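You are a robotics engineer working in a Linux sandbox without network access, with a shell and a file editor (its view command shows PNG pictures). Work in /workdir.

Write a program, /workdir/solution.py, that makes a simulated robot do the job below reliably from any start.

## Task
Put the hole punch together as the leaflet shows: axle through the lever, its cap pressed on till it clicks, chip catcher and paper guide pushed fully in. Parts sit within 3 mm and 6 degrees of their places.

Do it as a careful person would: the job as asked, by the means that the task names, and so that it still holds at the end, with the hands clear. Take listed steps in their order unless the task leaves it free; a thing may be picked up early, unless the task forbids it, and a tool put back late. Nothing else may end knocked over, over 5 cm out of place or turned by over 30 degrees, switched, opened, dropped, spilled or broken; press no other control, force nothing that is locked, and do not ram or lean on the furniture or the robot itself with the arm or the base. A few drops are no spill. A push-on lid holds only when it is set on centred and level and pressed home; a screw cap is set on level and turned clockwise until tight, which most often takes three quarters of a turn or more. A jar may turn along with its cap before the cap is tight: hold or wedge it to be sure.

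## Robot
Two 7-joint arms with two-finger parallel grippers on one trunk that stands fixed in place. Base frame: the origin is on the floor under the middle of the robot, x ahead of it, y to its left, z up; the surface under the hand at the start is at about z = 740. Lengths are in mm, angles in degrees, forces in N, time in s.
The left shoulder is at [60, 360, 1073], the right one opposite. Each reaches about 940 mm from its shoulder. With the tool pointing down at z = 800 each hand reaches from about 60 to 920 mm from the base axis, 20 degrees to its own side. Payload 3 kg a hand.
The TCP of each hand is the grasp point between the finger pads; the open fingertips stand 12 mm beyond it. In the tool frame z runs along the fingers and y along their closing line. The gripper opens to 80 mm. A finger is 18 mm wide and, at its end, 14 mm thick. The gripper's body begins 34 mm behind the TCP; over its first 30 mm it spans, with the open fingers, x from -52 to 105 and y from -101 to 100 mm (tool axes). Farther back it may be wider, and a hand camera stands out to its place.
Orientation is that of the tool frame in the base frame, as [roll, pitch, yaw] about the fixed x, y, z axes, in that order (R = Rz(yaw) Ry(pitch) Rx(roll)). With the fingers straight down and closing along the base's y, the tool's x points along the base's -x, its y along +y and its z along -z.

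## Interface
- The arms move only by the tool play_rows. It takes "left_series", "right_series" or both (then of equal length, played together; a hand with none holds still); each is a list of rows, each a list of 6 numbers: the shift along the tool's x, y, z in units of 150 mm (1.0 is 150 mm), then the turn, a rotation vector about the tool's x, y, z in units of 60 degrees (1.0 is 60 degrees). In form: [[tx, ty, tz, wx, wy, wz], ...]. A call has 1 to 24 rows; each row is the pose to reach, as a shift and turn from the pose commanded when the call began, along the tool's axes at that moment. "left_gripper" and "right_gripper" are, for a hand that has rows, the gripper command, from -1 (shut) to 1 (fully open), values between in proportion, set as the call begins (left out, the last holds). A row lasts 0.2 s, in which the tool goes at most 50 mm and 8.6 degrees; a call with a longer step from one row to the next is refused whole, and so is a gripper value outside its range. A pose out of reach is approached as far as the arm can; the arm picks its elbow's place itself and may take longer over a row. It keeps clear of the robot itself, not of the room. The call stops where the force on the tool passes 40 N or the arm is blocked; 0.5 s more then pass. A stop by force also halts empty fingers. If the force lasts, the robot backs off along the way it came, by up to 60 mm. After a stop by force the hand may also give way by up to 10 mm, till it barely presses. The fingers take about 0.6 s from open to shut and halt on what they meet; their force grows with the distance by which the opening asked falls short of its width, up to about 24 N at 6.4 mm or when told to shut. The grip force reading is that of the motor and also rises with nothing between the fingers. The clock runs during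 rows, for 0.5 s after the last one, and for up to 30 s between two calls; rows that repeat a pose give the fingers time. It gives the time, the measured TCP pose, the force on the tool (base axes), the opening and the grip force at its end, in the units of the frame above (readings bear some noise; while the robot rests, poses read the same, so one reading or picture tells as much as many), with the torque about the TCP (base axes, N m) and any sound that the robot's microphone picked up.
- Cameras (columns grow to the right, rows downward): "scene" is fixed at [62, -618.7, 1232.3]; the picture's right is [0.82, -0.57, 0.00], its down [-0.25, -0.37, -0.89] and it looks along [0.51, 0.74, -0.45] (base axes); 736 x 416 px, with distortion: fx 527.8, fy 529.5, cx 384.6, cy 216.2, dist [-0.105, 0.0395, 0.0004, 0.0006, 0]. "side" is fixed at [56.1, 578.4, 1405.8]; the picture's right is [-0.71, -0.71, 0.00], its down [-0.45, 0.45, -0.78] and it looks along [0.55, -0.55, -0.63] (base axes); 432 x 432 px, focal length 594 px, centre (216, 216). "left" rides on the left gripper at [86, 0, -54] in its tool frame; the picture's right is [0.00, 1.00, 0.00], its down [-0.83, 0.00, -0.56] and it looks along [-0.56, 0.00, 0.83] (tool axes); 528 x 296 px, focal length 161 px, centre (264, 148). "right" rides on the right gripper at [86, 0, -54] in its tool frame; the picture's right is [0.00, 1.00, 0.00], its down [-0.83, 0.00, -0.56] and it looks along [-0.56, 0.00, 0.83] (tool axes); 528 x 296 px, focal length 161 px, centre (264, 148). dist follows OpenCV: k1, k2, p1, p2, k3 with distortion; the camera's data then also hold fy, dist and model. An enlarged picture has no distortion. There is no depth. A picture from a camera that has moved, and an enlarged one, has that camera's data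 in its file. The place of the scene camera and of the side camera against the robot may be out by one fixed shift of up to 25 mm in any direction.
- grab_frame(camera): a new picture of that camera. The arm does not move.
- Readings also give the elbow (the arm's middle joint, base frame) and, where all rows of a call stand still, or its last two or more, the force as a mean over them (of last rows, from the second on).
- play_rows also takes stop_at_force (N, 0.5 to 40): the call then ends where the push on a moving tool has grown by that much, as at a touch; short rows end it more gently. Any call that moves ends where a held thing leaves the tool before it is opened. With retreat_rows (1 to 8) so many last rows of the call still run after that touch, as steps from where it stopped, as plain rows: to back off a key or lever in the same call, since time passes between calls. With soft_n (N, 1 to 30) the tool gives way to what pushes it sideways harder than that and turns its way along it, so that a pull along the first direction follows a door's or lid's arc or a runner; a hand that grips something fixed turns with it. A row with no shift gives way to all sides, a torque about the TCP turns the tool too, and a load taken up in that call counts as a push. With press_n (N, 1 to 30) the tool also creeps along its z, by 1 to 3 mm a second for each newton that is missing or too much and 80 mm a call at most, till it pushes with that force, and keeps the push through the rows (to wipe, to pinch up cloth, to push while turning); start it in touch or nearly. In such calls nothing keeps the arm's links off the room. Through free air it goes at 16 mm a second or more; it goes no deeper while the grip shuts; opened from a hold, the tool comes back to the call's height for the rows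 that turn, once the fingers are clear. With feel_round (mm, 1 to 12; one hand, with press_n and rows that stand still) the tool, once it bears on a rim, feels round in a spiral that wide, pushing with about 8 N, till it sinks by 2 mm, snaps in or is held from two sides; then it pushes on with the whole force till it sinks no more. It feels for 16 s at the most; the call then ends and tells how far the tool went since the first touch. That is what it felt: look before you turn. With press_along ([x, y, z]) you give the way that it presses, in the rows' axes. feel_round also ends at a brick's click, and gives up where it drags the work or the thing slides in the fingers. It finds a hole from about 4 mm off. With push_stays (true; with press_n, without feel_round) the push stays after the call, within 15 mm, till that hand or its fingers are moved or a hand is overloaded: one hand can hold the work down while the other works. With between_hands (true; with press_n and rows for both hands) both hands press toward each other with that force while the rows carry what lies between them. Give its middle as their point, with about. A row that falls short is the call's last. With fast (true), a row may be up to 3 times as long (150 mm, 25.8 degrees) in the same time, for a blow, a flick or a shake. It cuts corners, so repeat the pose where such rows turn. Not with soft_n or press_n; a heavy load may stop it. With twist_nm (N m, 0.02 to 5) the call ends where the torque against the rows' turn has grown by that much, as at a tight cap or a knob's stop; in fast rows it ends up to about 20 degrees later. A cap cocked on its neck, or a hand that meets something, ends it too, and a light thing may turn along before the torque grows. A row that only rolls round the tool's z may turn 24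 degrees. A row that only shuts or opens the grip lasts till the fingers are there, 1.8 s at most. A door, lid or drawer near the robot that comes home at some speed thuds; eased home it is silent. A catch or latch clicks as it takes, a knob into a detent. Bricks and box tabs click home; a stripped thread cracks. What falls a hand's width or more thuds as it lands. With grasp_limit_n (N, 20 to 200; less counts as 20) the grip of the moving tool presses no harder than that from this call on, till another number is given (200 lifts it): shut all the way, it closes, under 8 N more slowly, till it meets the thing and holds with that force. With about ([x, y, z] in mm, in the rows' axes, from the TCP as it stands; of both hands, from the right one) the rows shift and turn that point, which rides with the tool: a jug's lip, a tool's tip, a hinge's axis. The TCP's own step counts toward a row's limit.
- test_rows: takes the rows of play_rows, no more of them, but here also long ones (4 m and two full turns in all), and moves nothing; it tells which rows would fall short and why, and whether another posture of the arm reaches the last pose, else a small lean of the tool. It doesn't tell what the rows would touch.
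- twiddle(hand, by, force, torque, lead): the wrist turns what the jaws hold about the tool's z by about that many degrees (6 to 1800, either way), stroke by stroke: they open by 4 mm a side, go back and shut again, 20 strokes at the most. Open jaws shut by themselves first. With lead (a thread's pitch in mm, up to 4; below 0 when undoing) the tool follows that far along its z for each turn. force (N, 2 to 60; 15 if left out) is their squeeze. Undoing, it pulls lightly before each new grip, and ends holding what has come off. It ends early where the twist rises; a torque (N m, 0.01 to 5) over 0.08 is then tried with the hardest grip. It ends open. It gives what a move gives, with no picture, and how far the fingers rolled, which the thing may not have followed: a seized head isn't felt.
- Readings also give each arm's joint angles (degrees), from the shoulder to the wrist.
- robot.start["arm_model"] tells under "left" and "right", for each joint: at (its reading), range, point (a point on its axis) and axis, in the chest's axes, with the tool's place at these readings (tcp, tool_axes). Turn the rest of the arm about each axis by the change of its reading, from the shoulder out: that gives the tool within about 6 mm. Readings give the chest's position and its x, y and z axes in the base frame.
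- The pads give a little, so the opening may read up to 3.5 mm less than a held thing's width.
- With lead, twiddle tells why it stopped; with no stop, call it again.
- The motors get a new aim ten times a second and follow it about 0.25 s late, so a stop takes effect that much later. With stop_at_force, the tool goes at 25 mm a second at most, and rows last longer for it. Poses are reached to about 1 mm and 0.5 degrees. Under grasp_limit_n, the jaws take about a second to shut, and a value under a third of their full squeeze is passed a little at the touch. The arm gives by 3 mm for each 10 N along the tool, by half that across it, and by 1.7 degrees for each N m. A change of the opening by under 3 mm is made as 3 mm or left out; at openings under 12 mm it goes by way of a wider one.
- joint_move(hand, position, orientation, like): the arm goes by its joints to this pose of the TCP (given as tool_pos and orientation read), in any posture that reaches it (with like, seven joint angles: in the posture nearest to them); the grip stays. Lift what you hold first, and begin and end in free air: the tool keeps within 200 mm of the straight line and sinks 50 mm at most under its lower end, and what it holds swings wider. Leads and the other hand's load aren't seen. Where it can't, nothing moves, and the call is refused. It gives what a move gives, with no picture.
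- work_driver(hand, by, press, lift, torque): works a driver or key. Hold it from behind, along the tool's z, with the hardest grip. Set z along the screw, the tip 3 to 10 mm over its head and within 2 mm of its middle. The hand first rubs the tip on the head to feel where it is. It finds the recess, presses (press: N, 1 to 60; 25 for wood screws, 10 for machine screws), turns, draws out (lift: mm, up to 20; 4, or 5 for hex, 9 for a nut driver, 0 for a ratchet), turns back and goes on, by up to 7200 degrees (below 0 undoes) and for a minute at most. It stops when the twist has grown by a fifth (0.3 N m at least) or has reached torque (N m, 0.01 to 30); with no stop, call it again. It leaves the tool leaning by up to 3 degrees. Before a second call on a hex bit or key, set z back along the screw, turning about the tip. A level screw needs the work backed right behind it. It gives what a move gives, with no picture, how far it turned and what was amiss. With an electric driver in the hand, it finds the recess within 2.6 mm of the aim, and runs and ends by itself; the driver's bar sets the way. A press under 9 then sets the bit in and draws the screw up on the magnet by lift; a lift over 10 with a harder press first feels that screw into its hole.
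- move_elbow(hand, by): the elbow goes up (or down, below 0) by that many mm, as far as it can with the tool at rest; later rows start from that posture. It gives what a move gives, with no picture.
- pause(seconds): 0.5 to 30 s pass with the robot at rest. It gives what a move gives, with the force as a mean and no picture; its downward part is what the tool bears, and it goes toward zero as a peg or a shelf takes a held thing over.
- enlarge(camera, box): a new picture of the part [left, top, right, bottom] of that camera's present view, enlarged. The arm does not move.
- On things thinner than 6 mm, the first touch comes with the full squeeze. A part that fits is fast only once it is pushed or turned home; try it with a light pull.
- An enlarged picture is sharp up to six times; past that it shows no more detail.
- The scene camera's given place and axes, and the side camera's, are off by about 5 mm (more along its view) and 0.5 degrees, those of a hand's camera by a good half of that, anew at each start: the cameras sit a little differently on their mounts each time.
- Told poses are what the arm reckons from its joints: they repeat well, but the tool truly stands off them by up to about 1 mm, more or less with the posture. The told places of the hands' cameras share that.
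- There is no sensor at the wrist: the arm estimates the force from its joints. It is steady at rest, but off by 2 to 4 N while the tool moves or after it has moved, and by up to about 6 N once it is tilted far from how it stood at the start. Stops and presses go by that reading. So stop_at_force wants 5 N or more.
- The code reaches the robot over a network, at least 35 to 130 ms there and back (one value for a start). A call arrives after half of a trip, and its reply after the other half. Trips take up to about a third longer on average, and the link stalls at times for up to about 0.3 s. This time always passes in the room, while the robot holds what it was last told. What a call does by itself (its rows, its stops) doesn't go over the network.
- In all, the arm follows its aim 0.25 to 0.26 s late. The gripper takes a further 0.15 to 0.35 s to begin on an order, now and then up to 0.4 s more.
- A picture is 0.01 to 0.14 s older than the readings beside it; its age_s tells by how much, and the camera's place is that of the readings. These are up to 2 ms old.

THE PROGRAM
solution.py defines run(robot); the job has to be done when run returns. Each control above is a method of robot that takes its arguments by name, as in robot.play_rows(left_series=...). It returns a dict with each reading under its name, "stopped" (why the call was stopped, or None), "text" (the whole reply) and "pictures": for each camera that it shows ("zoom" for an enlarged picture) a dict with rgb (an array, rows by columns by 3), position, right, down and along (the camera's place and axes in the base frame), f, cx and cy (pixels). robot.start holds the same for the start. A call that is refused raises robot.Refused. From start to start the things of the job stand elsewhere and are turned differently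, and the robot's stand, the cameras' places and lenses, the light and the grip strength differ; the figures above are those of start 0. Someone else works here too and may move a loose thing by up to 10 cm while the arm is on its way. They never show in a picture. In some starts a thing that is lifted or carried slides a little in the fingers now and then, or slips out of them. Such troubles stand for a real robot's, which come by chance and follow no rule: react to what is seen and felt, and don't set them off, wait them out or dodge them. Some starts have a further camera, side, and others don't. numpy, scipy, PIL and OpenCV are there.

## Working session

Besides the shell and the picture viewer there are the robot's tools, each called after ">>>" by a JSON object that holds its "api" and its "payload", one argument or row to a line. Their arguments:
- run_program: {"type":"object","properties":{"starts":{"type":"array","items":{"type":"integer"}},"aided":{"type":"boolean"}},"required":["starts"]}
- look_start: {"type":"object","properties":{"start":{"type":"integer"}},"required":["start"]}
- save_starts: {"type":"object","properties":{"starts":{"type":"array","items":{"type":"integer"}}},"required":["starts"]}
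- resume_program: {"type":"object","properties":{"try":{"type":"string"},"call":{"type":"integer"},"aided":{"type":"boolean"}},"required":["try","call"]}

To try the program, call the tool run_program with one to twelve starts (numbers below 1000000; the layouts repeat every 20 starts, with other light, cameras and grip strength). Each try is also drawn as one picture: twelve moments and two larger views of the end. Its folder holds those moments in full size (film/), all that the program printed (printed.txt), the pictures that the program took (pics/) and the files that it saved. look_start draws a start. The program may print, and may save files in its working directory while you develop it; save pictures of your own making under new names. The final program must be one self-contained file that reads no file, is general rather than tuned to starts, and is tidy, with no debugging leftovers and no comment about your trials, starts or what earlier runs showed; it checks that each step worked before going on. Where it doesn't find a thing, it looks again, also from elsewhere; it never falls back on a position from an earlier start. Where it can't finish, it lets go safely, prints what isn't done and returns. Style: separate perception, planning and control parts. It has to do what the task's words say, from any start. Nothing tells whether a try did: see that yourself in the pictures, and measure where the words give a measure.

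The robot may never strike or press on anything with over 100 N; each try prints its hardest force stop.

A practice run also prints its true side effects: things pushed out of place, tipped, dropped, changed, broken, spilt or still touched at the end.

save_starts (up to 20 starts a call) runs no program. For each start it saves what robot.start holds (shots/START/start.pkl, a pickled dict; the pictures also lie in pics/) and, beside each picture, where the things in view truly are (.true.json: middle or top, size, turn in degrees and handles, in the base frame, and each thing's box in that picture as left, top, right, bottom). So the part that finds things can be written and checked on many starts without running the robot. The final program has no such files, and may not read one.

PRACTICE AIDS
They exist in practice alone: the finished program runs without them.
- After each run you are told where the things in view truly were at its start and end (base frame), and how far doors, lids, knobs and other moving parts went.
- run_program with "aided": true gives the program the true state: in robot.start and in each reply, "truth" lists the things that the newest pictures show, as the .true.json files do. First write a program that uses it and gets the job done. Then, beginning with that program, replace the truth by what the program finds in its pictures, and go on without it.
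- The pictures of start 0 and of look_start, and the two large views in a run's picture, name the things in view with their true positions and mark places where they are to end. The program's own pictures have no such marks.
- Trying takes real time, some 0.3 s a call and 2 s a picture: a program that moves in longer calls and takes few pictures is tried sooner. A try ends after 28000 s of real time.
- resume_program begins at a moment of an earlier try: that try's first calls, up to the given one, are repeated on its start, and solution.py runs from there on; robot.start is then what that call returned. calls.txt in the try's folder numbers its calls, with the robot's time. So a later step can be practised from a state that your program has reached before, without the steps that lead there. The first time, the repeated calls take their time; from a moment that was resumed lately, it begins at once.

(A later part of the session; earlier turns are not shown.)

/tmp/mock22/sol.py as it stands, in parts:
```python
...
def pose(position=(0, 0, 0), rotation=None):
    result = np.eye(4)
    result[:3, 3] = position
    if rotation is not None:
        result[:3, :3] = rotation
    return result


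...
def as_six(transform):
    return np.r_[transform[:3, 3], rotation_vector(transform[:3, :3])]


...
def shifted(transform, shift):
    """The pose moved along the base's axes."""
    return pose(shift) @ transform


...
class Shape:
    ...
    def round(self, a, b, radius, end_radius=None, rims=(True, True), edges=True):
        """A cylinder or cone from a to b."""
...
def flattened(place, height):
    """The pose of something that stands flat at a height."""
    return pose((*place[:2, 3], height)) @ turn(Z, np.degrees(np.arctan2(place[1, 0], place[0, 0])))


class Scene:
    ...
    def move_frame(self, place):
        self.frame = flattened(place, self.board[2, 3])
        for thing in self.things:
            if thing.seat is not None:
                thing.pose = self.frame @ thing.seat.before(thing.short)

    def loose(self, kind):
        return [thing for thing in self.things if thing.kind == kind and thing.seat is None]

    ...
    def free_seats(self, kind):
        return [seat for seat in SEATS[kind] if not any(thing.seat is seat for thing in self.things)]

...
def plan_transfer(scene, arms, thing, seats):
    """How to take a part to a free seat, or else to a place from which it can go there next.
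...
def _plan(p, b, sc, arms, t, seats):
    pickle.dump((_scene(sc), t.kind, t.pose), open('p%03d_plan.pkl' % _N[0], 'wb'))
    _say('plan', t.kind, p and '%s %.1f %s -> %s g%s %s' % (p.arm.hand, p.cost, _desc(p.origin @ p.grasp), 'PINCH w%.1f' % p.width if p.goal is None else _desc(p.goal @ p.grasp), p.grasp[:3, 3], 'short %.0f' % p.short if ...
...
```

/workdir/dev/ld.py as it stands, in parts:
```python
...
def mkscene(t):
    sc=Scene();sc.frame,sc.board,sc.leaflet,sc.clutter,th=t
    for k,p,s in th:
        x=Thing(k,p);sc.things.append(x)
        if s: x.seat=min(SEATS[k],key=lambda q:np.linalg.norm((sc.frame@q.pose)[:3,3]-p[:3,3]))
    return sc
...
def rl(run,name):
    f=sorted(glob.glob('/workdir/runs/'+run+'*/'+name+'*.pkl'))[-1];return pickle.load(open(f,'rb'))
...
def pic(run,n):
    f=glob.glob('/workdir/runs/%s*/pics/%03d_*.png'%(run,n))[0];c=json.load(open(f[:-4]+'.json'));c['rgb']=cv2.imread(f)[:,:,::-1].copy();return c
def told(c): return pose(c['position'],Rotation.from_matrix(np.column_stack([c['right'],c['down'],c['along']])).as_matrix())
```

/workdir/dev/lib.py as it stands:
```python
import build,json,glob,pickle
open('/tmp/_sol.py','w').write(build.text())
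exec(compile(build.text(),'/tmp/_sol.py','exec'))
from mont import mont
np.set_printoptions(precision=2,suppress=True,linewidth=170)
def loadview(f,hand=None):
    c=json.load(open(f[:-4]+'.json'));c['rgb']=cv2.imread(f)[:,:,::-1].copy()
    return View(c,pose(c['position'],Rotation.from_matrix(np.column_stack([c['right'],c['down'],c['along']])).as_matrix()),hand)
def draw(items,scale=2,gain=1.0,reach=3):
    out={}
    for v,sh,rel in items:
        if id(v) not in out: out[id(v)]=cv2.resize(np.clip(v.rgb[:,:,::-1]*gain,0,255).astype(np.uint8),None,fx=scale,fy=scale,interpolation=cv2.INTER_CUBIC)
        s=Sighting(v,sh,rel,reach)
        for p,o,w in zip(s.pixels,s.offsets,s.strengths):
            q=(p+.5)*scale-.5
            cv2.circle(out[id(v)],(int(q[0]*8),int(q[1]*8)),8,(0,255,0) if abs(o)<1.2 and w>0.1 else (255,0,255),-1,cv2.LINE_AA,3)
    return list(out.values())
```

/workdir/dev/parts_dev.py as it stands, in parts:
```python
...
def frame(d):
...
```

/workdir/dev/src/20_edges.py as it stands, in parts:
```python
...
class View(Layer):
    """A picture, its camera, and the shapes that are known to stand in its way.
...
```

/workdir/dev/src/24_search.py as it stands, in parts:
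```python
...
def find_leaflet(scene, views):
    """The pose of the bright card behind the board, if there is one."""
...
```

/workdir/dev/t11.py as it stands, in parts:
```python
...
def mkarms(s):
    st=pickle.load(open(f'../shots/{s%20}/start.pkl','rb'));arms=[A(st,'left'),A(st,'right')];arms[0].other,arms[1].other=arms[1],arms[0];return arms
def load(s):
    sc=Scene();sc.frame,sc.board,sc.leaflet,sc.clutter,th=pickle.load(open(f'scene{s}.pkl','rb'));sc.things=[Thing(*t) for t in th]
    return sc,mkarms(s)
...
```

>>> {"api": "run_program", "payload": {
  "starts": [220,221,222,223,225,226,227,228,229,231]
}}

```text
start 220: the program ran to its end; ended at 1456 s after 717 calls; force stops 0; side effects: none; picture: runs/040_start220/film.png
truly, at the start (base frame, mm): return spring middle [458.0, 116.0, 750.0], turned 160.0 degrees; punch pin middle [652.0, 136.0, 754.0], turned 15.0 degrees; return spring middle [654.0, -55.0, 758.0], turned 86.0 degrees; punch pin middle [536.0, -151.0, 754.0], turned 166.0 degrees; punch lever middle [660.0, 237.0, 771.0], turned -180.0 degrees; lever axle middle [704.0, -141.0, 766.0], turned -180.0 degrees; chip catcher middle [424.0, -195.0, 758.0], turned -166.0 degrees; paper guide middle [475.0, 296.0, 763.0], turned 10.0 degrees; axle cap middle [579.0, -219.0, 761.0], turned 146.0 degrees; teal t-shirt middle [562.0, 477.0, 784.0], its own corners (two of the hem, then the upper outer ends) [[570.0, 383.0, 743.0], [544.0, 487.0, 742.0], [691.0, 397.0, 752.0], [503.0, 408.0, 741.0]], the middle of its top edge [594.0, 587.0, 744.0], 12% lying open; punch frame middle [630.0, 35.0, 795.0], turned -90.0 degrees; punch kit board middle [600.0, 35.0, 754.0], turned -90.0 degrees
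truly, at the end (base frame, mm): return spring middle [648.0, 75.0, 803.0], turned 142.0 degrees; punch pin middle [649.0, -4.0, 798.0], turned 108.0 degrees; return spring middle [648.0, -5.0, 803.0], turned 26.0 degrees; punch pin middle [647.0, 75.0, 798.0], turned 60.0 degrees; punch lever middle [626.0, 34.0, 837.0], turned -89.0 degrees; lever axle middle [690.0, 33.0, 826.0], turned -179.0 degrees; chip catcher middle [648.0, 24.0, 765.0], turned -89.0 degrees; paper guide middle [589.0, 76.0, 766.0], turned -89.0 degrees; axle cap middle [688.0, 107.0, 826.0], turned -179.0 degrees; teal t-shirt middle [562.0, 477.0, 784.0], its own corners (two of the hem, then the upper outer ends) [[570.0, 383.0, 743.0], [544.0, 487.0, 742.0], [691.0, 397.0, 752.0], [503.0, 408.0, 741.0]], the middle of its top edge [594.0, 587.0, 744.0], 12% lying open
Setback: the spring is no longer there.
Setback: a move was stopped: stopped in row 22 (right hand): the held thing left the tool; the commanded pose is now the measured one.

start 221: the program ran to its end; ended at 3782 s after 1641 calls; force stops 0; side effects: none; picture: runs/040_start221/film.png
truly, at the start (base frame, mm): return spring middle [583.0, 86.0, 758.0], turned 28.0 degrees; punch pin middle [737.0, 137.0, 754.0], turned -91.0 degrees; return spring middle [539.0, 73.0, 758.0], turned 50.0 degrees; punch pin middle [701.0, -182.0, 754.0], turned 180.0 degrees; punch lever middle [710.0, 237.0, 771.0], turned -180.0 degrees; lever axle middle [754.0, -141.0, 766.0], turned -180.0 degrees; chip catcher middle [612.0, -163.0, 761.0], turned -7.0 degrees; paper guide middle [540.0, 327.0, 762.0], turned -152.0 degrees; axle cap middle [629.0, -219.0, 761.0], turned 146.0 degrees; teal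 t-shirt middle [612.0, 477.0, 784.0], its own corners (two of the hem, then the upper outer ends) [[620.0, 383.0, 743.0], [594.0, 487.0, 742.0], [741.0, 397.0, 752.0], [553.0, 408.0, 741.0]], the middle of its top edge [644.0, 587.0, 744.0], 12% lying open; punch frame middle [680.0, 35.0, 795.0], turned -90.0 degrees; punch kit board middle [650.0, 35.0, 754.0], turned -90.0 degrees
truly, at the end (base frame, mm): return spring middle [736.0, 77.0, 803.0], turned -21.0 degrees; punch pin middle [736.0, 78.0, 798.0], turned 67.0 degrees; return spring middle [738.0, -3.0, 803.0], turned -127.0 degrees; punch pin middle [738.0, -2.0, 798.0], turned 118.0 degrees; punch lever middle [715.0, 37.0, 837.0], turned -89.0 degrees; lever axle middle [778.0, 36.0, 826.0], turned -179.0 degrees; chip catcher middle [612.0, -162.0, 761.0], turned -7.0 degrees; paper guide middle [540.0, 328.0, 762.0], turned -153.0 degrees; axle cap middle [777.0, 110.0, 826.0], turned -179.0 degrees; teal t-shirt middle [612.0, 477.0, 784.0], its own corners (two of the hem, then the upper outer ends) [[620.0, 383.0, 743.0], [594.0, 487.0, 742.0], [741.0, 397.0, 752.0], [553.0, 408.0, 741.0]], the middle of its top edge [644.0, 587.0, 744.0], 12% lying open
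Setback: a move was stopped: stopped in row 7 (left hand): the held thing left the tool; the commanded pose is now the measured one.
Setback: the fingers do not get down to the spring.
Setback: the fingers do not get down to the spring.
Setback: the spring cannot be gripped.
Setback: the spring did not come up.
Setback: a move was stopped: stopped in row 4 (left hand): the held thing left the tool; the commanded pose is now the measured one.
Setback: the lever did not come up.
Setback: the catcher cannot be gripped.
Setback: no catcher is to be found.
Setback: the catcher cannot be gripped.
Setback: no catcher is to be found.
Setback: the catcher cannot be gripped.
Setback: no catcher is to be found.
Setback: the catcher cannot be gripped.
Not done: catcher, guide

start 222: the program ran to its end; ended at 1716 s after 832 calls; force stops 0; side effects: none; picture: runs/040_start222/film.png
truly, at the start (base frame, mm): return spring middle [670.0, 130.0, 758.0], turned -89.0 degrees; punch pin middle [463.0, 33.0, 750.0], turned -117.0 degrees; return spring middle [590.0, 133.0, 758.0], turned 90.0 degrees; punch pin middle [435.0, -23.0, 746.0], turned -50.0 degrees; punch lever middle [660.0, 237.0, 771.0], turned -180.0 degrees; lever axle middle [704.0, -141.0, 766.0], turned -180.0 degrees; chip catcher middle [464.0, -140.0, 760.0], turned -100.0 degrees; paper guide middle [504.0, 306.0, 762.0], turned -28.0 degrees; axle cap middle [579.0, -219.0, 761.0], turned 146.0 degrees; punch frame middle [630.0, 35.0, 795.0], turned -90.0 degrees; punch kit board middle [600.0, 35.0, 754.0], turned -90.0 degrees; teal t-shirt middle [562.0, 477.0, 784.0], its own corners (two of the hem, then the upper outer ends) [[570.0, 383.0, 743.0], [544.0, 487.0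, 742.0], [691.0, 397.0, 752.0], [503.0, 408.0, 741.0]], the middle of its top edge [594.0, 587.0, 744.0], 12% lying open; hole punch leaflet middle [887.0, -2.0, 873.0], turned -95.0 degrees
truly, at the end (base frame, mm): return spring middle [651.0, -3.0, 803.0], turned 5.0 degrees; punch pin middle [648.0, 77.0, 798.0], turned 54.0 degrees; return spring middle [647.0, 76.0, 803.0], turned 71.0 degrees; punch pin middle [650.0, -3.0, 798.0], turned -117.0 degrees; punch lever middle [627.0, 36.0, 837.0], turned -88.0 degrees; lever axle middle [691.0, 35.0, 826.0], turned -178.0 degrees; chip catcher middle [649.0, 25.0, 765.0], turned -89.0 degrees; paper guide middle [589.0, 77.0, 766.0], turned -88.0 degrees; axle cap middle [689.0, 109.0, 826.0], turned -178.0 degrees; teal t-shirt middle [561.0, 477.0, 782.0], its own corners (two of the hem, then the upper outer ends) [[570.0, 383.0, 743.0], [544.0, 487.0, 742.0], [691.0, 397.0, 752.0], [503.0, 408.0, 741.0]], the middle of its top edge [594.0, 587.0, 744.0], 12% lying open
Setback: a move was stopped: stopped in row 9 (left hand): the held thing left the tool; the commanded pose is now the measured one.
Setback: the fingers do not get down to the pin.
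Setback: the pin is not gripped.

start 223: the program ran to its end; ended at 1606 s after 790 calls; force stops 0; side effects: none; picture: runs/040_start223/film.png
truly, at the start (base frame, mm): return spring middle [556.0, 13.0, 747.0], turned -90.0 degrees; punch pin middle [561.0, 152.0, 750.0], turned -80.0 degrees; return spring middle [594.0, 74.0, 758.0], turned 41.0 degrees; punch pin middle [538.0, -251.0, 746.0], turned 46.0 degrees; punch lever middle [733.0, 195.0, 760.0], turned -38.0 degrees; lever axle middle [804.0, -192.0, 766.0], turned -180.0 degrees; chip catcher middle [718.0, -376.0, 753.0], turned -25.0 degrees; paper guide middle [553.0, 252.0, 754.0], turned -112.0 degrees; axle cap middle [679.0, -269.0, 761.0], turned 146.0 degrees; teal t-shirt middle [662.0, 427.0, 784.0], its own corners (two of the hem, then the upper outer ends) [[670.0, 333.0, 743.0], [644.0, 437.0, 742.0], [791.0, 346.0, 752.0], [603.0, 358.0, 741.0]], the middle of its top edge [694.0, 537.0, 744.0], 12% lying open; punch frame middle [730.0, -15.0, 795.0], turned -90.0 degrees; punch kit board middle [700.0, -15.0, 754.0], turned -90.0 degrees
truly, at the end (base frame, mm): return spring middle [747.0, -55.0, 803.0], turned 176.0 degrees; punch pin middle [747.0, 25.0, 798.0], turned 58.0 degrees; return spring middle [747.0, 25.0, 803.0], turned -102.0 degrees; punch pin middle [747.0, -55.0, 798.0], turned 138.0 degrees; punch lever middle [725.0, -15.0, 837.0], turned -90.0 degrees; lever axle middle [789.0, -17.0, 826.0], turned -180.0 degrees; chip catcher middle [747.0, -27.0, 765.0], turned -90.0 degrees; paper guide middle [688.0, 27.0, 766.0], turned -90.0 degrees; axle cap middle [789.0, 56.0, 826.0], turned -180.0 degrees; teal t-shirt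 middle [662.0, 427.0, 783.0], its own corners (two of the hem, then the upper outer ends) [[670.0, 333.0, 743.0], [644.0, 437.0, 742.0], [791.0, 346.0, 752.0], [603.0, 358.0, 741.0]], the middle of its top edge [694.0, 537.0, 744.0], 12% lying open
truly, parts that move: clipboard clip turns from 0 (shut) to 30 (open) degrees: -0 at the start, -0 to -0 on the way, -0 at the end
Setback: the spring does not go in.

start 225: the program ran to its end; ended at 1287 s after 638 calls; force stops 0; side effects: none; picture: runs/040_start225/film.png
truly, at the start (base frame, mm): return spring middle [741.0, 120.0, 750.0], turned 125.0 degrees; punch pin middle [663.0, -138.0, 754.0], turned -107.0 degrees; return spring middle [653.0, -210.0, 758.0], turned -22.0 degrees; punch pin middle [580.0, -91.0, 754.0], turned -70.0 degrees; punch lever middle [660.0, 262.0, 760.0], turned -54.0 degrees; lever axle middle [704.0, -142.0, 766.0], turned -180.0 degrees; chip catcher middle [596.0, -328.0, 753.0], turned 52.0 degrees; paper guide middle [527.0, 230.0, 762.0], turned -105.0 degrees; axle cap middle [579.0, -219.0, 761.0], turned 146.0 degrees; punch frame middle [630.0, 35.0, 795.0], turned -90.0 degrees; punch kit board middle [600.0, 35.0, 754.0], turned -90.0 degrees; teal t-shirt middle [562.0, 477.0, 784.0], its own corners (two of the hem, then the upper outer ends) [[570.0, 383.0, 743.0], [544.0, 487.0, 742.0], [691.0, 396.0, 752.0], [503.0, 408.0, 741.0]], the middle of its top edge [594.0, 587.0, 744.0], 12% lying open; hole punch leaflet middle [897.0, 76.0, 873.0], turned -93.0 degrees
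truly, at the end (base frame, mm): return spring middle [647.0, 76.0, 803.0], turned 125.0 degrees; punch pin middle [648.0, -4.0, 798.0], turned 114.0 degrees; return spring middle [648.0, -4.0, 803.0], turned 14.0 degrees; punch pin middle [648.0, 76.0, 798.0], turned 96.0 degrees; punch lever middle [626.0, 36.0, 837.0], turned -90.0 degrees; lever axle middle [689.0, 33.0, 826.0], turned -180.0 degrees; chip catcher middle [648.0, 24.0, 765.0], turned -90.0 degrees; paper guide middle [590.0, 78.0, 766.0], turned -90.0 degrees; axle cap middle [689.0, 107.0, 826.0], turned -180.0 degrees; teal t-shirt middle [562.0, 477.0, 784.0], its own corners (two of the hem, then the upper outer ends) [[570.0, 383.0, 743.0], [544.0, 487.0, 742.0], [691.0, 396.0, 752.0], [503.0, 408.0, 741.0]], the middle of its top edge [594.0, 587.0, 744.0], 12% lying open
Setback: the spring is no longer there.

start 226: the program ran to its end; ended at 1223 s after 625 calls; force stops 0; side effects: none; picture: runs/040_start226/film.png
truly, at the start (base frame, mm): return spring middle [797.0, 128.0, 747.0], turned 92.0 degrees; punch pin middle [515.0, 218.0, 751.0], turned 161.0 degrees; return spring middle [509.0, 152.0, 750.0], turned -175.0 degrees; punch pin middle [545.0, -154.0, 752.0], turned 129.0 degrees; punch lever middle [710.0, 336.0, 771.0], turned -180.0 degrees; lever axle middle [754.0, -42.0, 766.0], turned -180.0 degrees; chip catcher middle [466.0, 92.0, 753.0], turned -86.0 degrees; paper guide middle [522.0, 388.0, 762.0], turned -151.0 degrees; axle cap middle [629.0, -119.0, 761.0], turned 146.0 degrees; teal t-shirt middle [612.0, 577.0, 784.0], its own corners (two of the hem, then the upper outer ends) [[620.0, 483.0, 743.0], [594.0, 587.0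, 742.0], [741.0, 496.0, 752.0], [553.0, 508.0, 741.0]], the middle of its top edge [644.0, 687.0, 744.0], 12% lying open; punch kit board middle [650.0, 135.0, 754.0], turned -90.0 degrees; punch frame middle [680.0, 135.0, 795.0], turned -90.0 degrees
truly, at the end (base frame, mm): return spring middle [697.0, 175.0, 803.0], turned -39.0 degrees; punch pin middle [701.0, 96.0, 798.0], turned -92.0 degrees; return spring middle [701.0, 95.0, 803.0], turned 169.0 degrees; punch pin middle [698.0, 176.0, 798.0], turned 144.0 degrees; punch lever middle [677.0, 135.0, 837.0], turned -88.0 degrees; lever axle middle [741.0, 134.0, 826.0], turned -178.0 degrees; chip catcher middle [700.0, 124.0, 765.0], turned -88.0 degrees; paper guide middle [640.0, 176.0, 766.0], turned -88.0 degrees; axle cap middle [739.0, 208.0, 826.0], turned -178.0 degrees; teal t-shirt middle [612.0, 577.0, 783.0], its own corners (two of the hem, then the upper outer ends) [[620.0, 483.0, 743.0], [594.0, 587.0, 742.0], [741.0, 496.0, 752.0], [553.0, 508.0, 741.0]], the middle of its top edge [644.0, 687.0, 744.0], 12% lying open

start 227: the program ran to its end; ended at 1168 s after 603 calls; force stops 0; side effects: none; picture: runs/040_start227/film.png
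truly, at the start (base frame, mm): return spring middle [503.0, 94.0, 747.0], turned 92.0 degrees; punch pin middle [551.0, 76.0, 754.0], turned 73.0 degrees; return spring middle [505.0, 168.0, 747.0], turned -90.0 degrees; punch pin middle [613.0, -149.0, 754.0], turned 34.0 degrees; punch lever middle [691.0, 252.0, 771.0], turned -51.0 degrees; lever axle middle [754.0, -141.0, 766.0], turned -180.0 degrees; chip catcher middle [444.0, -18.0, 753.0], turned -34.0 degrees; paper guide middle [560.0, 232.0, 762.0], turned -90.0 degrees; axle cap middle [629.0, -219.0, 761.0], turned 146.0 degrees; teal t-shirt middle [612.0, 477.0, 784.0], its own corners (two of the hem, then the upper outer ends) [[620.0, 383.0, 743.0], [594.0, 487.0, 742.0], [741.0, 397.0, 752.0], [553.0, 408.0, 741.0]], the middle of its top edge [644.0, 587.0, 744.0], 12% lying open; punch frame middle [680.0, 35.0, 795.0], turned -90.0 degrees; hole punch leaflet middle [922.0, -48.0, 873.0], turned -83.0 degrees; punch kit board middle [650.0, 35.0, 754.0], turned -90.0 degrees
truly, at the end (base frame, mm): return spring middle [698.0, -5.0, 803.0], turned -39.0 degrees; punch pin middle [698.0, -5.0, 798.0], turned 138.0 degrees; return spring middle [696.0, 74.0, 803.0], turned 95.0 degrees; punch pin middle [697.0, 75.0, 798.0], turned 85.0 degrees; punch lever middle [675.0, 34.0, 837.0], turned -89.0 degrees; lever axle middle [739.0, 33.0, 826.0], turned -179.0 degrees; chip catcher middle [698.0, 24.0, 765.0], turned -89.0 degrees; paper guide middle [638.0, 76.0, 766.0], turned -89.0 degrees; axle cap middle [737.0, 107.0, 826.0], turned -179.0 degrees; teal t-shirt middle [612.0, 477.0, 783.0], its own corners (two of the hem, then the upper outer ends) [[620.0, 383.0, 743.0],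 [594.0, 487.0, 742.0], [741.0, 397.0, 752.0], [553.0, 408.0, 741.0]], the middle of its top edge [644.0, 587.0, 744.0], 12% lying open

start 228: the program ran to its end; ended at 1259 s after 645 calls; force stops 0; side effects: none; picture: runs/040_start228/film.png
truly, at the start (base frame, mm): return spring middle [660.0, 187.0, 758.0], turned -174.0 degrees; punch pin middle [468.0, 170.0, 751.0], turned 75.0 degrees; return spring middle [451.0, 234.0, 747.0], turned 92.0 degrees; punch pin middle [449.0, -100.0, 746.0], turned -54.0 degrees; punch lever middle [660.0, 286.0, 771.0], turned -180.0 degrees; lever axle middle [704.0, -92.0, 766.0], turned -180.0 degrees; chip catcher middle [374.0, -21.0, 753.0], turned -156.0 degrees; paper guide middle [520.0, 398.0, 754.0], turned 172.0 degrees; axle cap middle [579.0, -169.0, 761.0], turned 146.0 degrees; teal t-shirt middle [562.0, 527.0, 784.0], its own corners (two of the hem, then the upper outer ends) [[570.0, 433.0, 743.0], [544.0, 537.0, 742.0], [691.0, 446.0, 752.0], [503.0, 458.0, 741.0]], the middle of its top edge [594.0, 637.0, 744.0], 12% lying open; punch frame middle [630.0, 85.0, 795.0], turned -90.0 degrees; punch kit board middle [600.0, 85.0, 754.0], turned -90.0 degrees; hole punch leaflet middle [882.0, 15.0, 873.0], turned -86.0 degrees
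truly, at the end (base frame, mm): return spring middle [648.0, 46.0, 803.0], turned -66.0 degrees; punch pin middle [646.0, 125.0, 798.0], turned 70.0 degrees; return spring middle [646.0, 126.0, 803.0], turned 95.0 degrees; punch pin middle [647.0, 46.0, 798.0], turned 139.0 degrees; punch lever middle [625.0, 86.0, 837.0], turned -89.0 degrees; lever axle middle [688.0, 84.0, 826.0], turned -179.0 degrees; chip catcher middle [647.0, 74.0, 765.0], turned -90.0 degrees; paper guide middle [588.0, 127.0, 766.0], turned -90.0 degrees; axle cap middle [687.0, 158.0, 826.0], turned -179.0 degrees; teal t-shirt middle [562.0, 527.0, 784.0], its own corners (two of the hem, then the upper outer ends) [[570.0, 433.0, 743.0], [544.0, 537.0, 742.0], [691.0, 446.0, 752.0], [503.0, 458.0, 741.0]], the middle of its top edge [594.0, 637.0, 744.0], 12% lying open

start 229: the program ran to its end; ended at 1324 s after 647 calls; force stops 0; side effects: none; picture: runs/040_start229/film.png
truly, at the start (base frame, mm): return spring middle [645.0, 134.0, 758.0], turned 3.0 degrees; punch pin middle [653.0, -106.0, 754.0], turned 30.0 degrees; return spring middle [458.0, 112.0, 750.0], turned 8.0 degrees; punch pin middle [606.0, -105.0, 754.0], turned 73.0 degrees; punch lever middle [647.0, 253.0, 760.0], turned -41.0 degrees; lever axle middle [704.0, -141.0, 766.0], turned -180.0 degrees; chip catcher middle [352.0, -35.0, 753.0], turned 113.0 degrees; paper guide middle [463.0, 282.0, 762.0], turned 165.0 degrees; axle cap middle [579.0, -219.0, 761.0], turned 146.0 degrees; punch kit board middle [600.0, 35.0, 754.0], turned -90.0 degrees; punch frame middle [630.0, 35.0, 795.0], turned -90.0 degrees; teal t-shirt middle [562.0, 477.0, 784.0], its own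 corners (two of the hem, then the upper outer ends) [[570.0, 383.0, 743.0], [544.0, 487.0, 742.0], [691.0, 397.0, 752.0], [503.0, 408.0, 741.0]], the middle of its top edge [594.0, 587.0, 744.0], 12% lying open; hole punch leaflet middle [904.0, -31.0, 873.0], turned -87.0 degrees
truly, at the end (base frame, mm): return spring middle [644.0, 1.0, 803.0], turned 94.0 degrees; punch pin middle [648.0, 80.0, 798.0], turned 43.0 degrees; return spring middle [648.0, 81.0, 803.0], turned -14.0 degrees; punch pin middle [644.0, 1.0, 798.0], turned 83.0 degrees; punch lever middle [625.0, 42.0, 837.0], turned -92.0 degrees; lever axle middle [688.0, 36.0, 826.0], turned 178.0 degrees; chip catcher middle [646.0, 29.0, 765.0], turned -93.0 degrees; paper guide middle [590.0, 85.0, 766.0], turned -93.0 degrees; axle cap middle [691.0, 110.0, 826.0], turned 177.0 degrees; teal t-shirt middle [562.0, 477.0, 784.0], its own corners (two of the hem, then the upper outer ends) [[570.0, 383.0, 743.0], [544.0, 487.0, 742.0], [691.0, 397.0, 752.0], [503.0, 408.0, 741.0]], the middle of its top edge [594.0, 587.0, 744.0], 12% lying open
Setback: the fingers do not get down to the lever.

start 231: the program ran to its end; ended at 1833 s after 866 calls; force stops 0; side effects: none; picture: runs/040_start231/film.png
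truly, at the start (base frame, mm): return spring middle [500.0, 24.0, 758.0], turned 141.0 degrees; punch pin middle [458.0, 120.0, 746.0], turned -5.0 degrees; return spring middle [510.0, -23.0, 758.0], turned 44.0 degrees; punch pin middle [571.0, -115.0, 754.0], turned 78.0 degrees; punch lever middle [680.0, 188.0, 760.0], turned -9.0 degrees; lever axle middle [704.0, -191.0, 766.0], turned -180.0 degrees; chip catcher middle [639.0, -257.0, 761.0], turned 84.0 degrees; paper guide middle [511.0, 182.0, 762.0], turned -169.0 degrees; axle cap middle [579.0, -269.0, 761.0], turned 146.0 degrees; punch frame middle [630.0, -15.0, 795.0], turned -90.0 degrees; punch kit board middle [600.0, -15.0, 754.0], turned -90.0 degrees; teal t-shirt middle [562.0, 427.0, 784.0], its own corners (two of the hem, then the upper outer ends) [[570.0, 333.0, 743.0], [544.0, 437.0, 742.0], [691.0, 347.0, 752.0], [503.0, 358.0, 741.0]], the middle of its top edge [594.0, 537.0, 744.0], 12% lying open; hole punch leaflet middle [871.0, -121.0, 873.0], turned -89.0 degrees
truly, at the end (base frame, mm): return spring middle [646.0, 27.0, 803.0], turned -110.0 degrees; punch pin middle [648.0, -52.0, 798.0], turned 140.0 degrees; return spring middle [648.0, -53.0, 803.0], turned 12.0 degrees; punch pin middle [646.0, 27.0, 798.0], turned -36.0 degrees; punch lever middle [625.0, -13.0, 837.0], turned -89.0 degrees; lever axle middle [689.0, -14.0, 826.0], turned 1.0 degrees; chip catcher middle [647.0, -24.0, 765.0], turned -89.0 degrees; paper guide middle [588.0, 28.0, 766.0], turned -89.0 degrees; axle cap middle [687.0, 59.0, 826.0], turned -179.0 degrees; teal t-shirt middle [562.0, 427.0, 784.0], its own corners (two of the hem, then the upper outer ends) [[570.0, 333.0, 743.0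], [544.0, 437.0, 742.0], [691.0, 347.0, 752.0], [503.0, 358.0, 741.0]], the middle of its top edge [594.0, 537.0, 744.0], 12% lying open
Setback: a move was stopped: stopped in row 7 (left hand): the held thing left the tool; the commanded pose is now the measured one.
Setback: the pin is not gripped.
Setback: the pin is not gripped.
```

```bash
cd /workdir; ls runs/040_start221 | head; ls runs/040_start221/film; ls runs/040_start221/pics | wc -l; cat runs/040_start221/printed.txt | tail -5; head -5 runs/040_start221/calls.txt | cut -c1-250
```

```text
calls.txt
film
film.png
pics
printed.txt
solution.py
00_0s.png
01_77s.png
02_168s.png
03_315s.png
04_547s.png
05_901s.png
06_1246s.png
07_1658s.png
08_2046s.png
09_2551s.png
10_3177s.png
11_3782s.png
1510
Setback: no catcher is to be found.
Setback: the catcher cannot be gripped.
Setback: no catcher is to be found.
Setback: the catcher cannot be gripped.
Not done: catcher, guide
1 1.2 s play_rows
2 2.8 s play_rows
3 4.7 s play_rows
4 5.9 s play_rows
5 5.9 s enlarge
```

View /workdir/runs/040_start221/film.png

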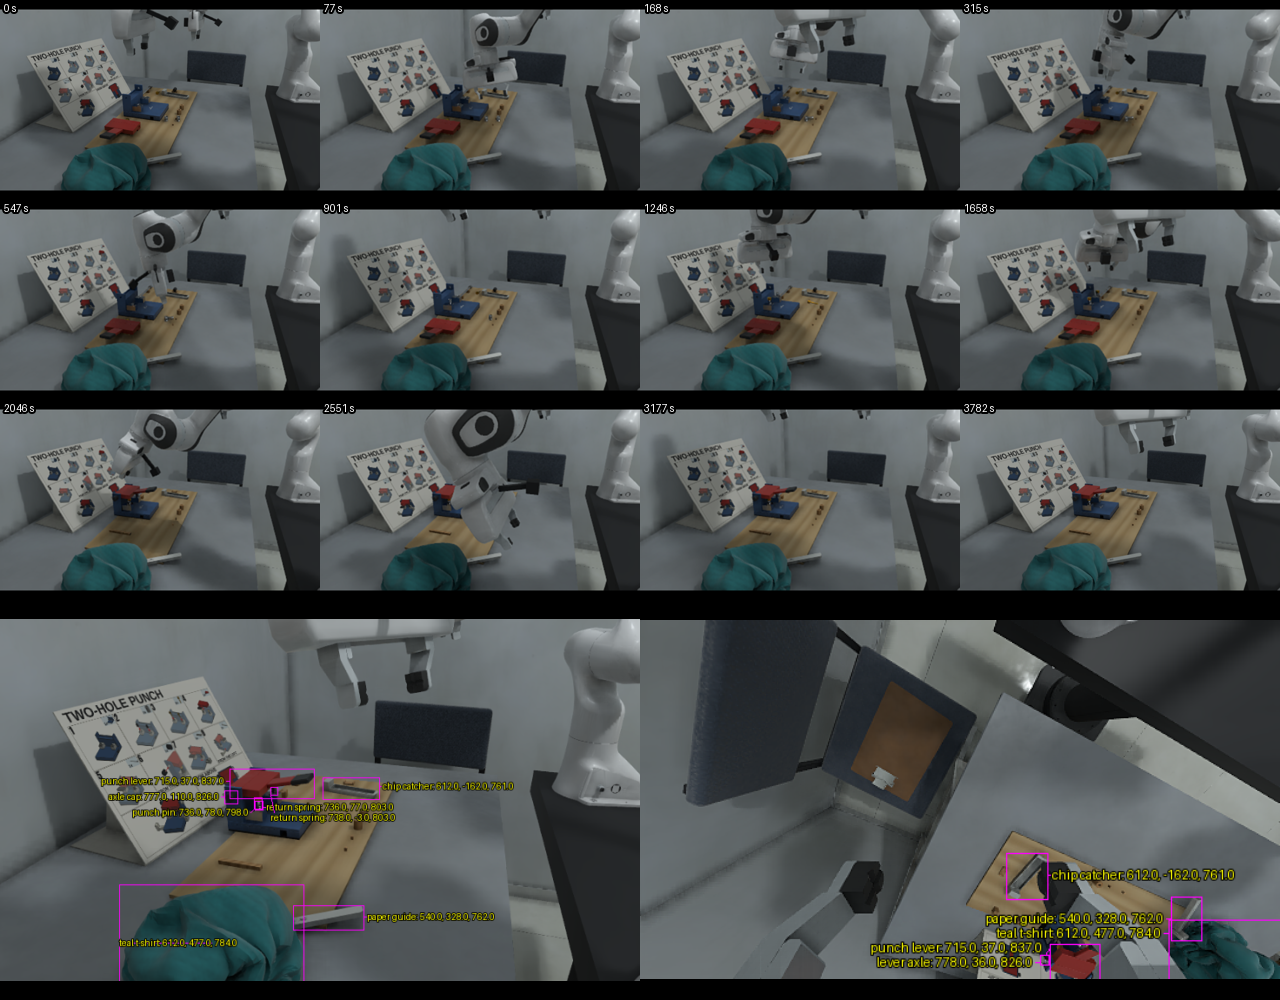

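View /workdir/runs/040_start231/film.png

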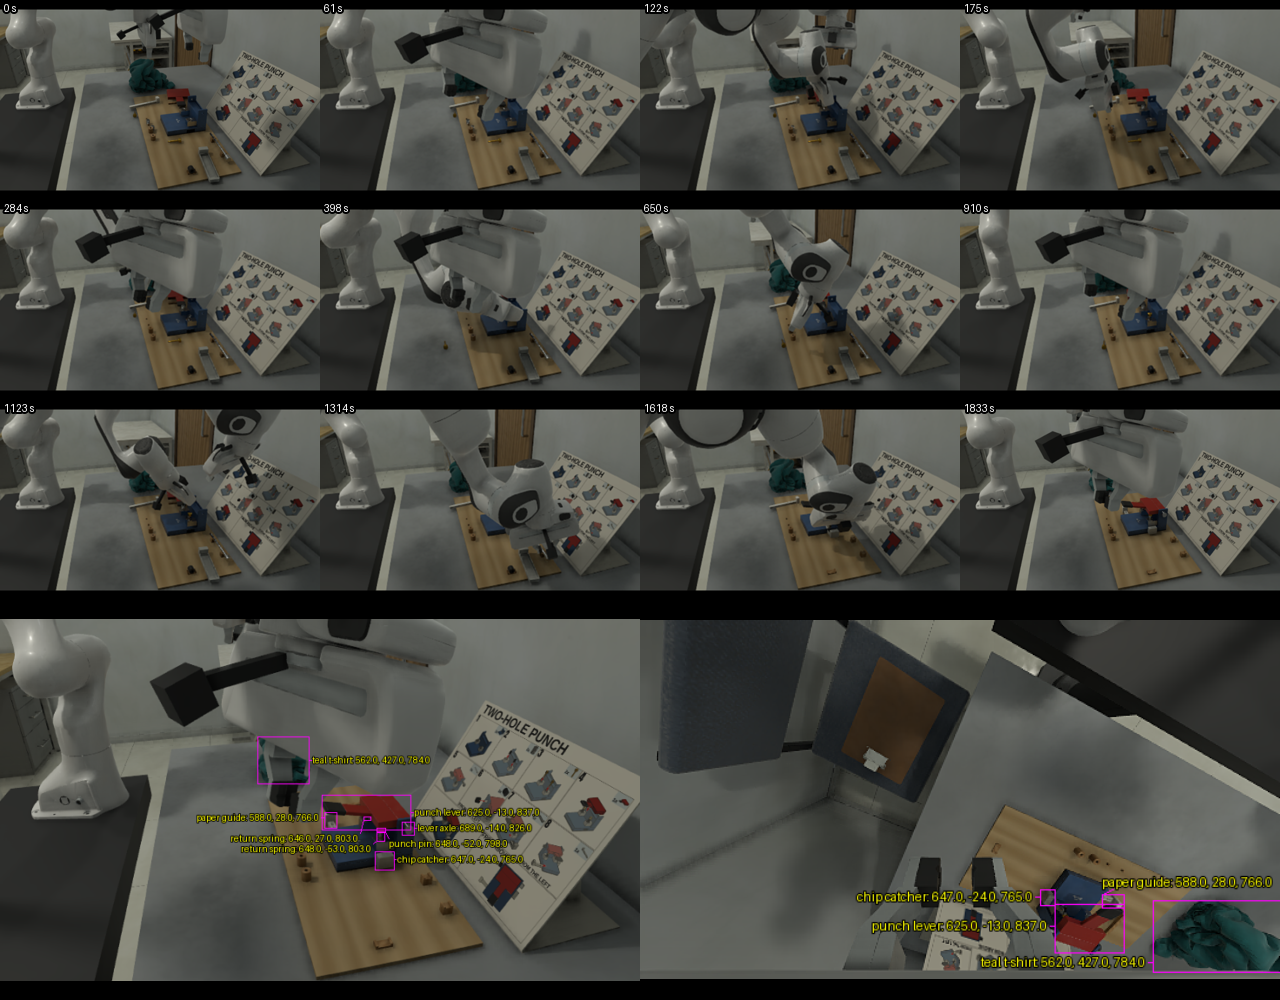

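```bash
cd /workdir; ls -ld --time-style=full-iso runs/040_* | awk '{print $7,$9}'; for d in runs/040_*; do echo $d $(ls -l --time-style=full-iso $d/pics | sed -n '2p;$p' | awk '{print $7}' | cut -c1-8); done; ls runs/040_start221/pics | head -40 | tr '\n' ' '; cat runs/040_start221/pics/$(ls runs/040_start221/pics | grep json | sed -n 6p); cat dev/t15.py; cat dev/ld.py; ls runs | grep -E 'start(121|161|201|1|21)$'
```

```text
18:56:41.003826635 runs/040_start220
19:51:11.095982966 runs/040_start221
19:05:19.511851423 runs/040_start222
19:01:41.735841012 runs/040_start223
18:53:27.351817377 runs/040_start225
18:54:02.819819073 runs/040_start226
18:50:59.983810332 runs/040_start227
18:51:37.779812139 runs/040_start228
18:51:20.703811322 runs/040_start229
19:04:55.667850283 runs/040_start231
runs/040_start220 00:00:00 00:00:00
runs/040_start221 00:00:00 00:00:00
runs/040_start222 00:00:00 00:00:00
runs/040_start223 00:00:00 00:00:00
runs/040_start225 00:00:00 00:00:00
runs/040_start226 00:00:00 00:00:00
runs/040_start227 00:00:00 00:00:00
runs/040_start228 00:00:00 00:00:00
runs/040_start229 00:00:00 00:00:00
runs/040_start231 00:00:00 00:00:00
000_left.json 000_left.png 000_right.json 000_right.png 000_scene.json 000_scene.png 000_side.json 000_side.png 006_zoom.json 006_zoom.png 009_zoom.json 009_zoom.png 015_zoom.json 015_zoom.png 019_zoom.json 019_zoom.png 022_left.json 022_left.png 023_right.json 023_right.png 029_left.json 029_left.png 030_right.json 030_right.png 031_zoom.json 031_zoom.png 032_zoom.json 032_zoom.png 033_zoom.json 033_zoom.png 034_zoom.json 034_zoom.png 035_zoom.json 035_zoom.png 036_zoom.json 036_zoom.png 037_zoom.json 037_zoom.png 038_zoom.json 038_zoom.png {"position": [497.8, 259.5, 1211.6], "right": [0.0007, 1.0, -0.002], "down": [0.9731, -0.0002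, 0.2306], "along": [0.2306, -0.0021, -0.9731], "f": 369.5, "cx": 264.0, "cy": -12.7, "age_s": 0.034}from t11 import *
scn,kind,p=rl(sys.argv[1],sys.argv[2]);sc=mkscene(scn)
th=min(sc.loose(kind),key=lambda t:np.abs(t.pose-p).sum());legs(sc,mkarms(int(sys.argv[1].split('start')[1])),th)
from lib import *
def mkscene(t):
    sc=Scene();sc.frame,sc.board,sc.leaflet,sc.clutter,th=t
    for k,p,s in th:
        x=Thing(k,p);sc.things.append(x)
        if s: x.seat=min(SEATS[k],key=lambda q:np.linalg.norm((sc.frame@q.pose)[:3,3]-p[:3,3]))
    return sc
def mkviews(vs):
    return [View(v,v['camera'],v['tools'],v['station'],[(SHAPES[k] if isinstance(k,str) else fingers_shape(round(k)),p) for k,p in v['blockers']]) for v in vs]
def rl(run,name):
    f=sorted(glob.glob('/workdir/runs/'+run+'*/'+name+'*.pkl'))[-1];return pickle.load(open(f,'rb'))
def show(views,bodies,name='/tmp/m.png',cols=3):
    ims=[]
    for v in views:
        im=np.clip(v.rgb[:,:,::-1]*min(2.0,120/v.rgb.mean()),0,255).astype(np.uint8).copy()
        for b in bodies:
            s=Sighting(v,b.shape,b.carrier(v)@b.pose,0.3)
            for p,o,w in zip(s.pixels,s.offsets,s.strengths):
                cv2.circle(im,(int(p[0]*8),int(p[1]*8)),7,(0,255,0) if abs(o)<1.3 and w>0.1 else (255,0,255),-1,cv2.LINE_AA,3)
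        ims.append(cv2.resize(im,(528,296))[::-1,::-1])
    return ims
def sheet(ims,cols=3,name='/tmp/m.png'):
    ims=list(ims)+[0*ims[0]]*(-len(ims)%cols)
    cv2.imwrite(name,np.vstack([np.hstack(ims[i:i+cols]) for i in range(0,len(ims),cols)]))
def pic(run,n):
    f=glob.glob('/workdir/runs/%s*/pics/%03d_*.png'%(run,n))[0];c=json.load(open(f[:-4]+'.json'));c['rgb']=cv2.imread(f)[:,:,::-1].copy();return c
def told(c): return pose(c['position'],Rotation.from_matrix(np.column_stack([c['right'],c['down'],c['along']])).as_matrix())
002_start1
011_start1
012_start1
013_start1
014_start1
015_start1
016_start1
021_start1
024_start121
032_start161
037_start201
038_start201
```

```bash
cd /workdir/dev; export OMP_NUM_THREADS=1 OPENBLAS_NUM_THREADS=1; cat t11.py | head -30; cat > t80.py <<'E'
from t11 import *
import glob
scn,kind,p=rl('032_start161','p');sc=mkscene(scn)
print([(t.kind,t.seat is not None) for t in sc.things], as_six(sc.frame), as_six(sc.leaflet))
vs=[View(c,told(c)) for c in (pic('040_start221',29),pic('040_start221',30))]
sc.leaflet=find_leaflet(sc,vs);print('leaflet',as_six(sc.leaflet))
arms=mkarms(161)
fs=sorted(glob.glob('/workdir/runs/032_start161/p*_plan.pkl'))
for f in fs:
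    s,k,p=pickle.load(open(f,'rb'))
    if k=='catcher': break
lf=sc.leaflet;sc=mkscene(s);sc.leaflet=lf;f0=flattened(pose((680,35,0)),sc.frame[2,3])
for dx in (0,10,20,30,42):
    sc.move_frame(shifted(f0,(dx,2,0)))
    for k in ('catcher','guide'):
        th=sc.loose(k)[0];pl=plan_transfer(sc,arms,th,sc.free_seats(k))
        print(dx,k,pl and (round(pl.cost,1),pl.short,pl.seat is not None),flush=True)
E
time python3 t80.py
```

```text
from ld import *
import time,sys
class A:
    def __init__(s,st,h):
        s.hand=h;s.side=1 if h=='left' else -1;s.kinematics=Kinematics(st,h);s.load=None;s.opening=30;s.shunned=[]
        s.tool=hand_pose((430,s.side*440,1100),-s.side*25,-15);s.parked=s.angles=s.kinematics.postures(s.tool[None])[0][0]
def desc(T):
    l,y=lean_and_yaw(T);z=T[:3,2];return 'lean%2.0f@%4.0f yaw%4.0f cam%s'%(np.linalg.norm(l),np.degrees(np.arctan2(z[1],z[0])),y,'low' if T[2,0]<-.01 else 'high')
def mkarms(s):
    st=pickle.load(open(f'../shots/{s%20}/start.pkl','rb'));arms=[A(st,'left'),A(st,'right')];arms[0].other,arms[1].other=arms[1],arms[0];return arms
def load(s):
    sc=Scene();sc.frame,sc.board,sc.leaflet,sc.clutter,th=pickle.load(open(f'scene{s}.pkl','rb'));sc.things=[Thing(*t) for t in th]
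    return sc,mkarms(s)
def legs(sc,arms,th):
    kind=th.kind;seats=[q for q in SEATS[kind] if not any(q is t.seat for t in sc.fitted(kind))]
    th.pose=sc.snap(kind,th.pose)
    for leg in range(3):
        t0=time.time();p=plan_transfer(sc,arms,th,seats)
        if p is None: print(kind,'NO PLAN',th.middle-sc.frame[:3,3],th.pose[:3,0]);break
        if p.goal is None:
            print('   pinch w %.1f'%p.width,p.grasp[:3,3],p.grasp[:3,1],'roll %.0f'%np.degrees(np.arcsin((p.origin@p.grasp)[2,1])));sc.things.remove(th);p.arm.load=Body(th.shape,inverse(p.grasp),None,p.arm.hand);p.arm.opening=p.width;p.goal=plan_rest(sc,p.arm,kind)@inverse(p.grasp);p.arm.load=None;sc.things.append(th)
        print('%-7s %-5s %.1f'%(kind,p.arm.hand,p.cost),np.round(th.middle-sc.frame[:3,3]),'ax%.1f'%th.pose[2,0],'|',desc(p.origin@p.grasp),'|',desc(p.goal@p.grasp),'| g',p.grasp[:3,3],'short %d'%p.short if p.seat else 'STAGE %s'%np.round(p.goal[:3,3]),'%.0fs'%(time.time()-t0))
        th.pose=p.goal
        if p.seat: break
    th.seat=(p.seat if p and p.seat else seats[0]);sc.move_frame(sc.frame)
if __name__=='__main__':
  for s in map(int,sys.argv[1:]):
    sc,arms=load(s);print('==',s,sc.frame[:3,3])
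    for kind in 'spring spring pin pin lever axle cap catcher guide'.split():
        if sc.loose(kind): legs(sc,arms,sc.loose(kind)[0])
[('spring', True), ('spring', True), ('pin', True), ('pin', True), ('lever', True), ('axle', True), ('cap', True), ('catcher', True), ('guide', False)] [683.17  36.72 747.67   0.     0.     0.49] [856.18  46.55 739.67   0.     0.    -5.04]
leaflet [859.49  45.03 739.67   0.     0.    -4.54]
0 catcher (np.float64(1.1), 22.5, True)
0 guide (np.float64(1.7), 0.0, False)
10 catcher (np.float64(1.1), 22.5, True)
10 guide (np.float64(1.7), 0.0, False)
20 catcher None
20 guide (np.float64(1.7), 0.0, False)
30 catcher None
30 guide (np.float64(1.7), 0.0, False)
42 catcher None
42 guide (np.float64(1.7), 0.0, False)
real	0m41.396s
user	0m40.661s
sys	0m0.313s
```

```bash
cd /workdir; echo drags; grep -l "stop_at_force': 14" runs/0{2[4-9],3}*/trace.txt | while read f; do echo $f $(grep -c "stop_at_force': 14" $f) $(grep -m1 '^.*survey' $f | cut -c1-60) $(grep -m1 "stop_at_force': 14" $f | cut -c1-140); done; echo searches; for f in runs/0{2[4-9],3,4}*/printed.txt; do n=$(grep -c 'is to be found' $f); [ $n -gt 0 ] && echo $f $n $(grep -c 'Not done' $f); done
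```

```text
drags
runs/025_start138/trace.txt 1 [38|115] survey [680.15 -15.34 748.01 0. 0. -0.13] [164|489] call right {'stop_at_force': 14} stopped: None [] [709.7 -15.5 816. ] F [ 1.2 -3.3 2. ] Fo [ 0.4 -0.4 -0.2] w 34.9
runs/026_start158/trace.txt 1 [38|263] survey [680.43 -15.03 748.05 0. 0. -0.01] [147|820] call right {'stop_at_force': 14} stopped: None [] [728.2 -15. 815.5] F [ 5. -1. 1.] Fo [ 0.4 3. -0.9] w 35.0
runs/032_start166/trace.txt 1 [38|237] survey [680.6 134.83 747.79 0. 0. -0.01] [674|2380] call left {'stop_at_force': 14} stopped: None [] [737.2 174.5 816.2] F [ 0.3 -3.7 -1.2] Fo [ 0.5 0.1 -2.8] w 35.1
runs/035_start198/trace.txt 1 [38|195] survey [681.2 -15.08 748.15 0. 0. -0.04] [161|617] call right {'stop_at_force': 14} stopped: None [] [728.2 -14.4 816.4] F [ 3.8 -1.8 -0.8] Fo [-2.9 0.8 -1.9] w 34.9
searches
runs/024_start123/printed.txt 3 1
runs/024_start134/printed.txt 2 1
runs/025_start138/printed.txt 2 1
runs/026_start146/printed.txt 1 1
runs/030_start146/printed.txt 4 1
runs/032_start166/printed.txt 1 1
runs/032_start174/printed.txt 4 1
runs/035_start195/printed.txt 2 1
runs/037_start205/printed.txt 5 1
runs/037_start210/printed.txt 2 1
runs/038_start200/printed.txt 3 1
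runs/038_start201/printed.txt 4 1
runs/038_start204/printed.txt 5 1
runs/040_start221/printed.txt 3 1
```

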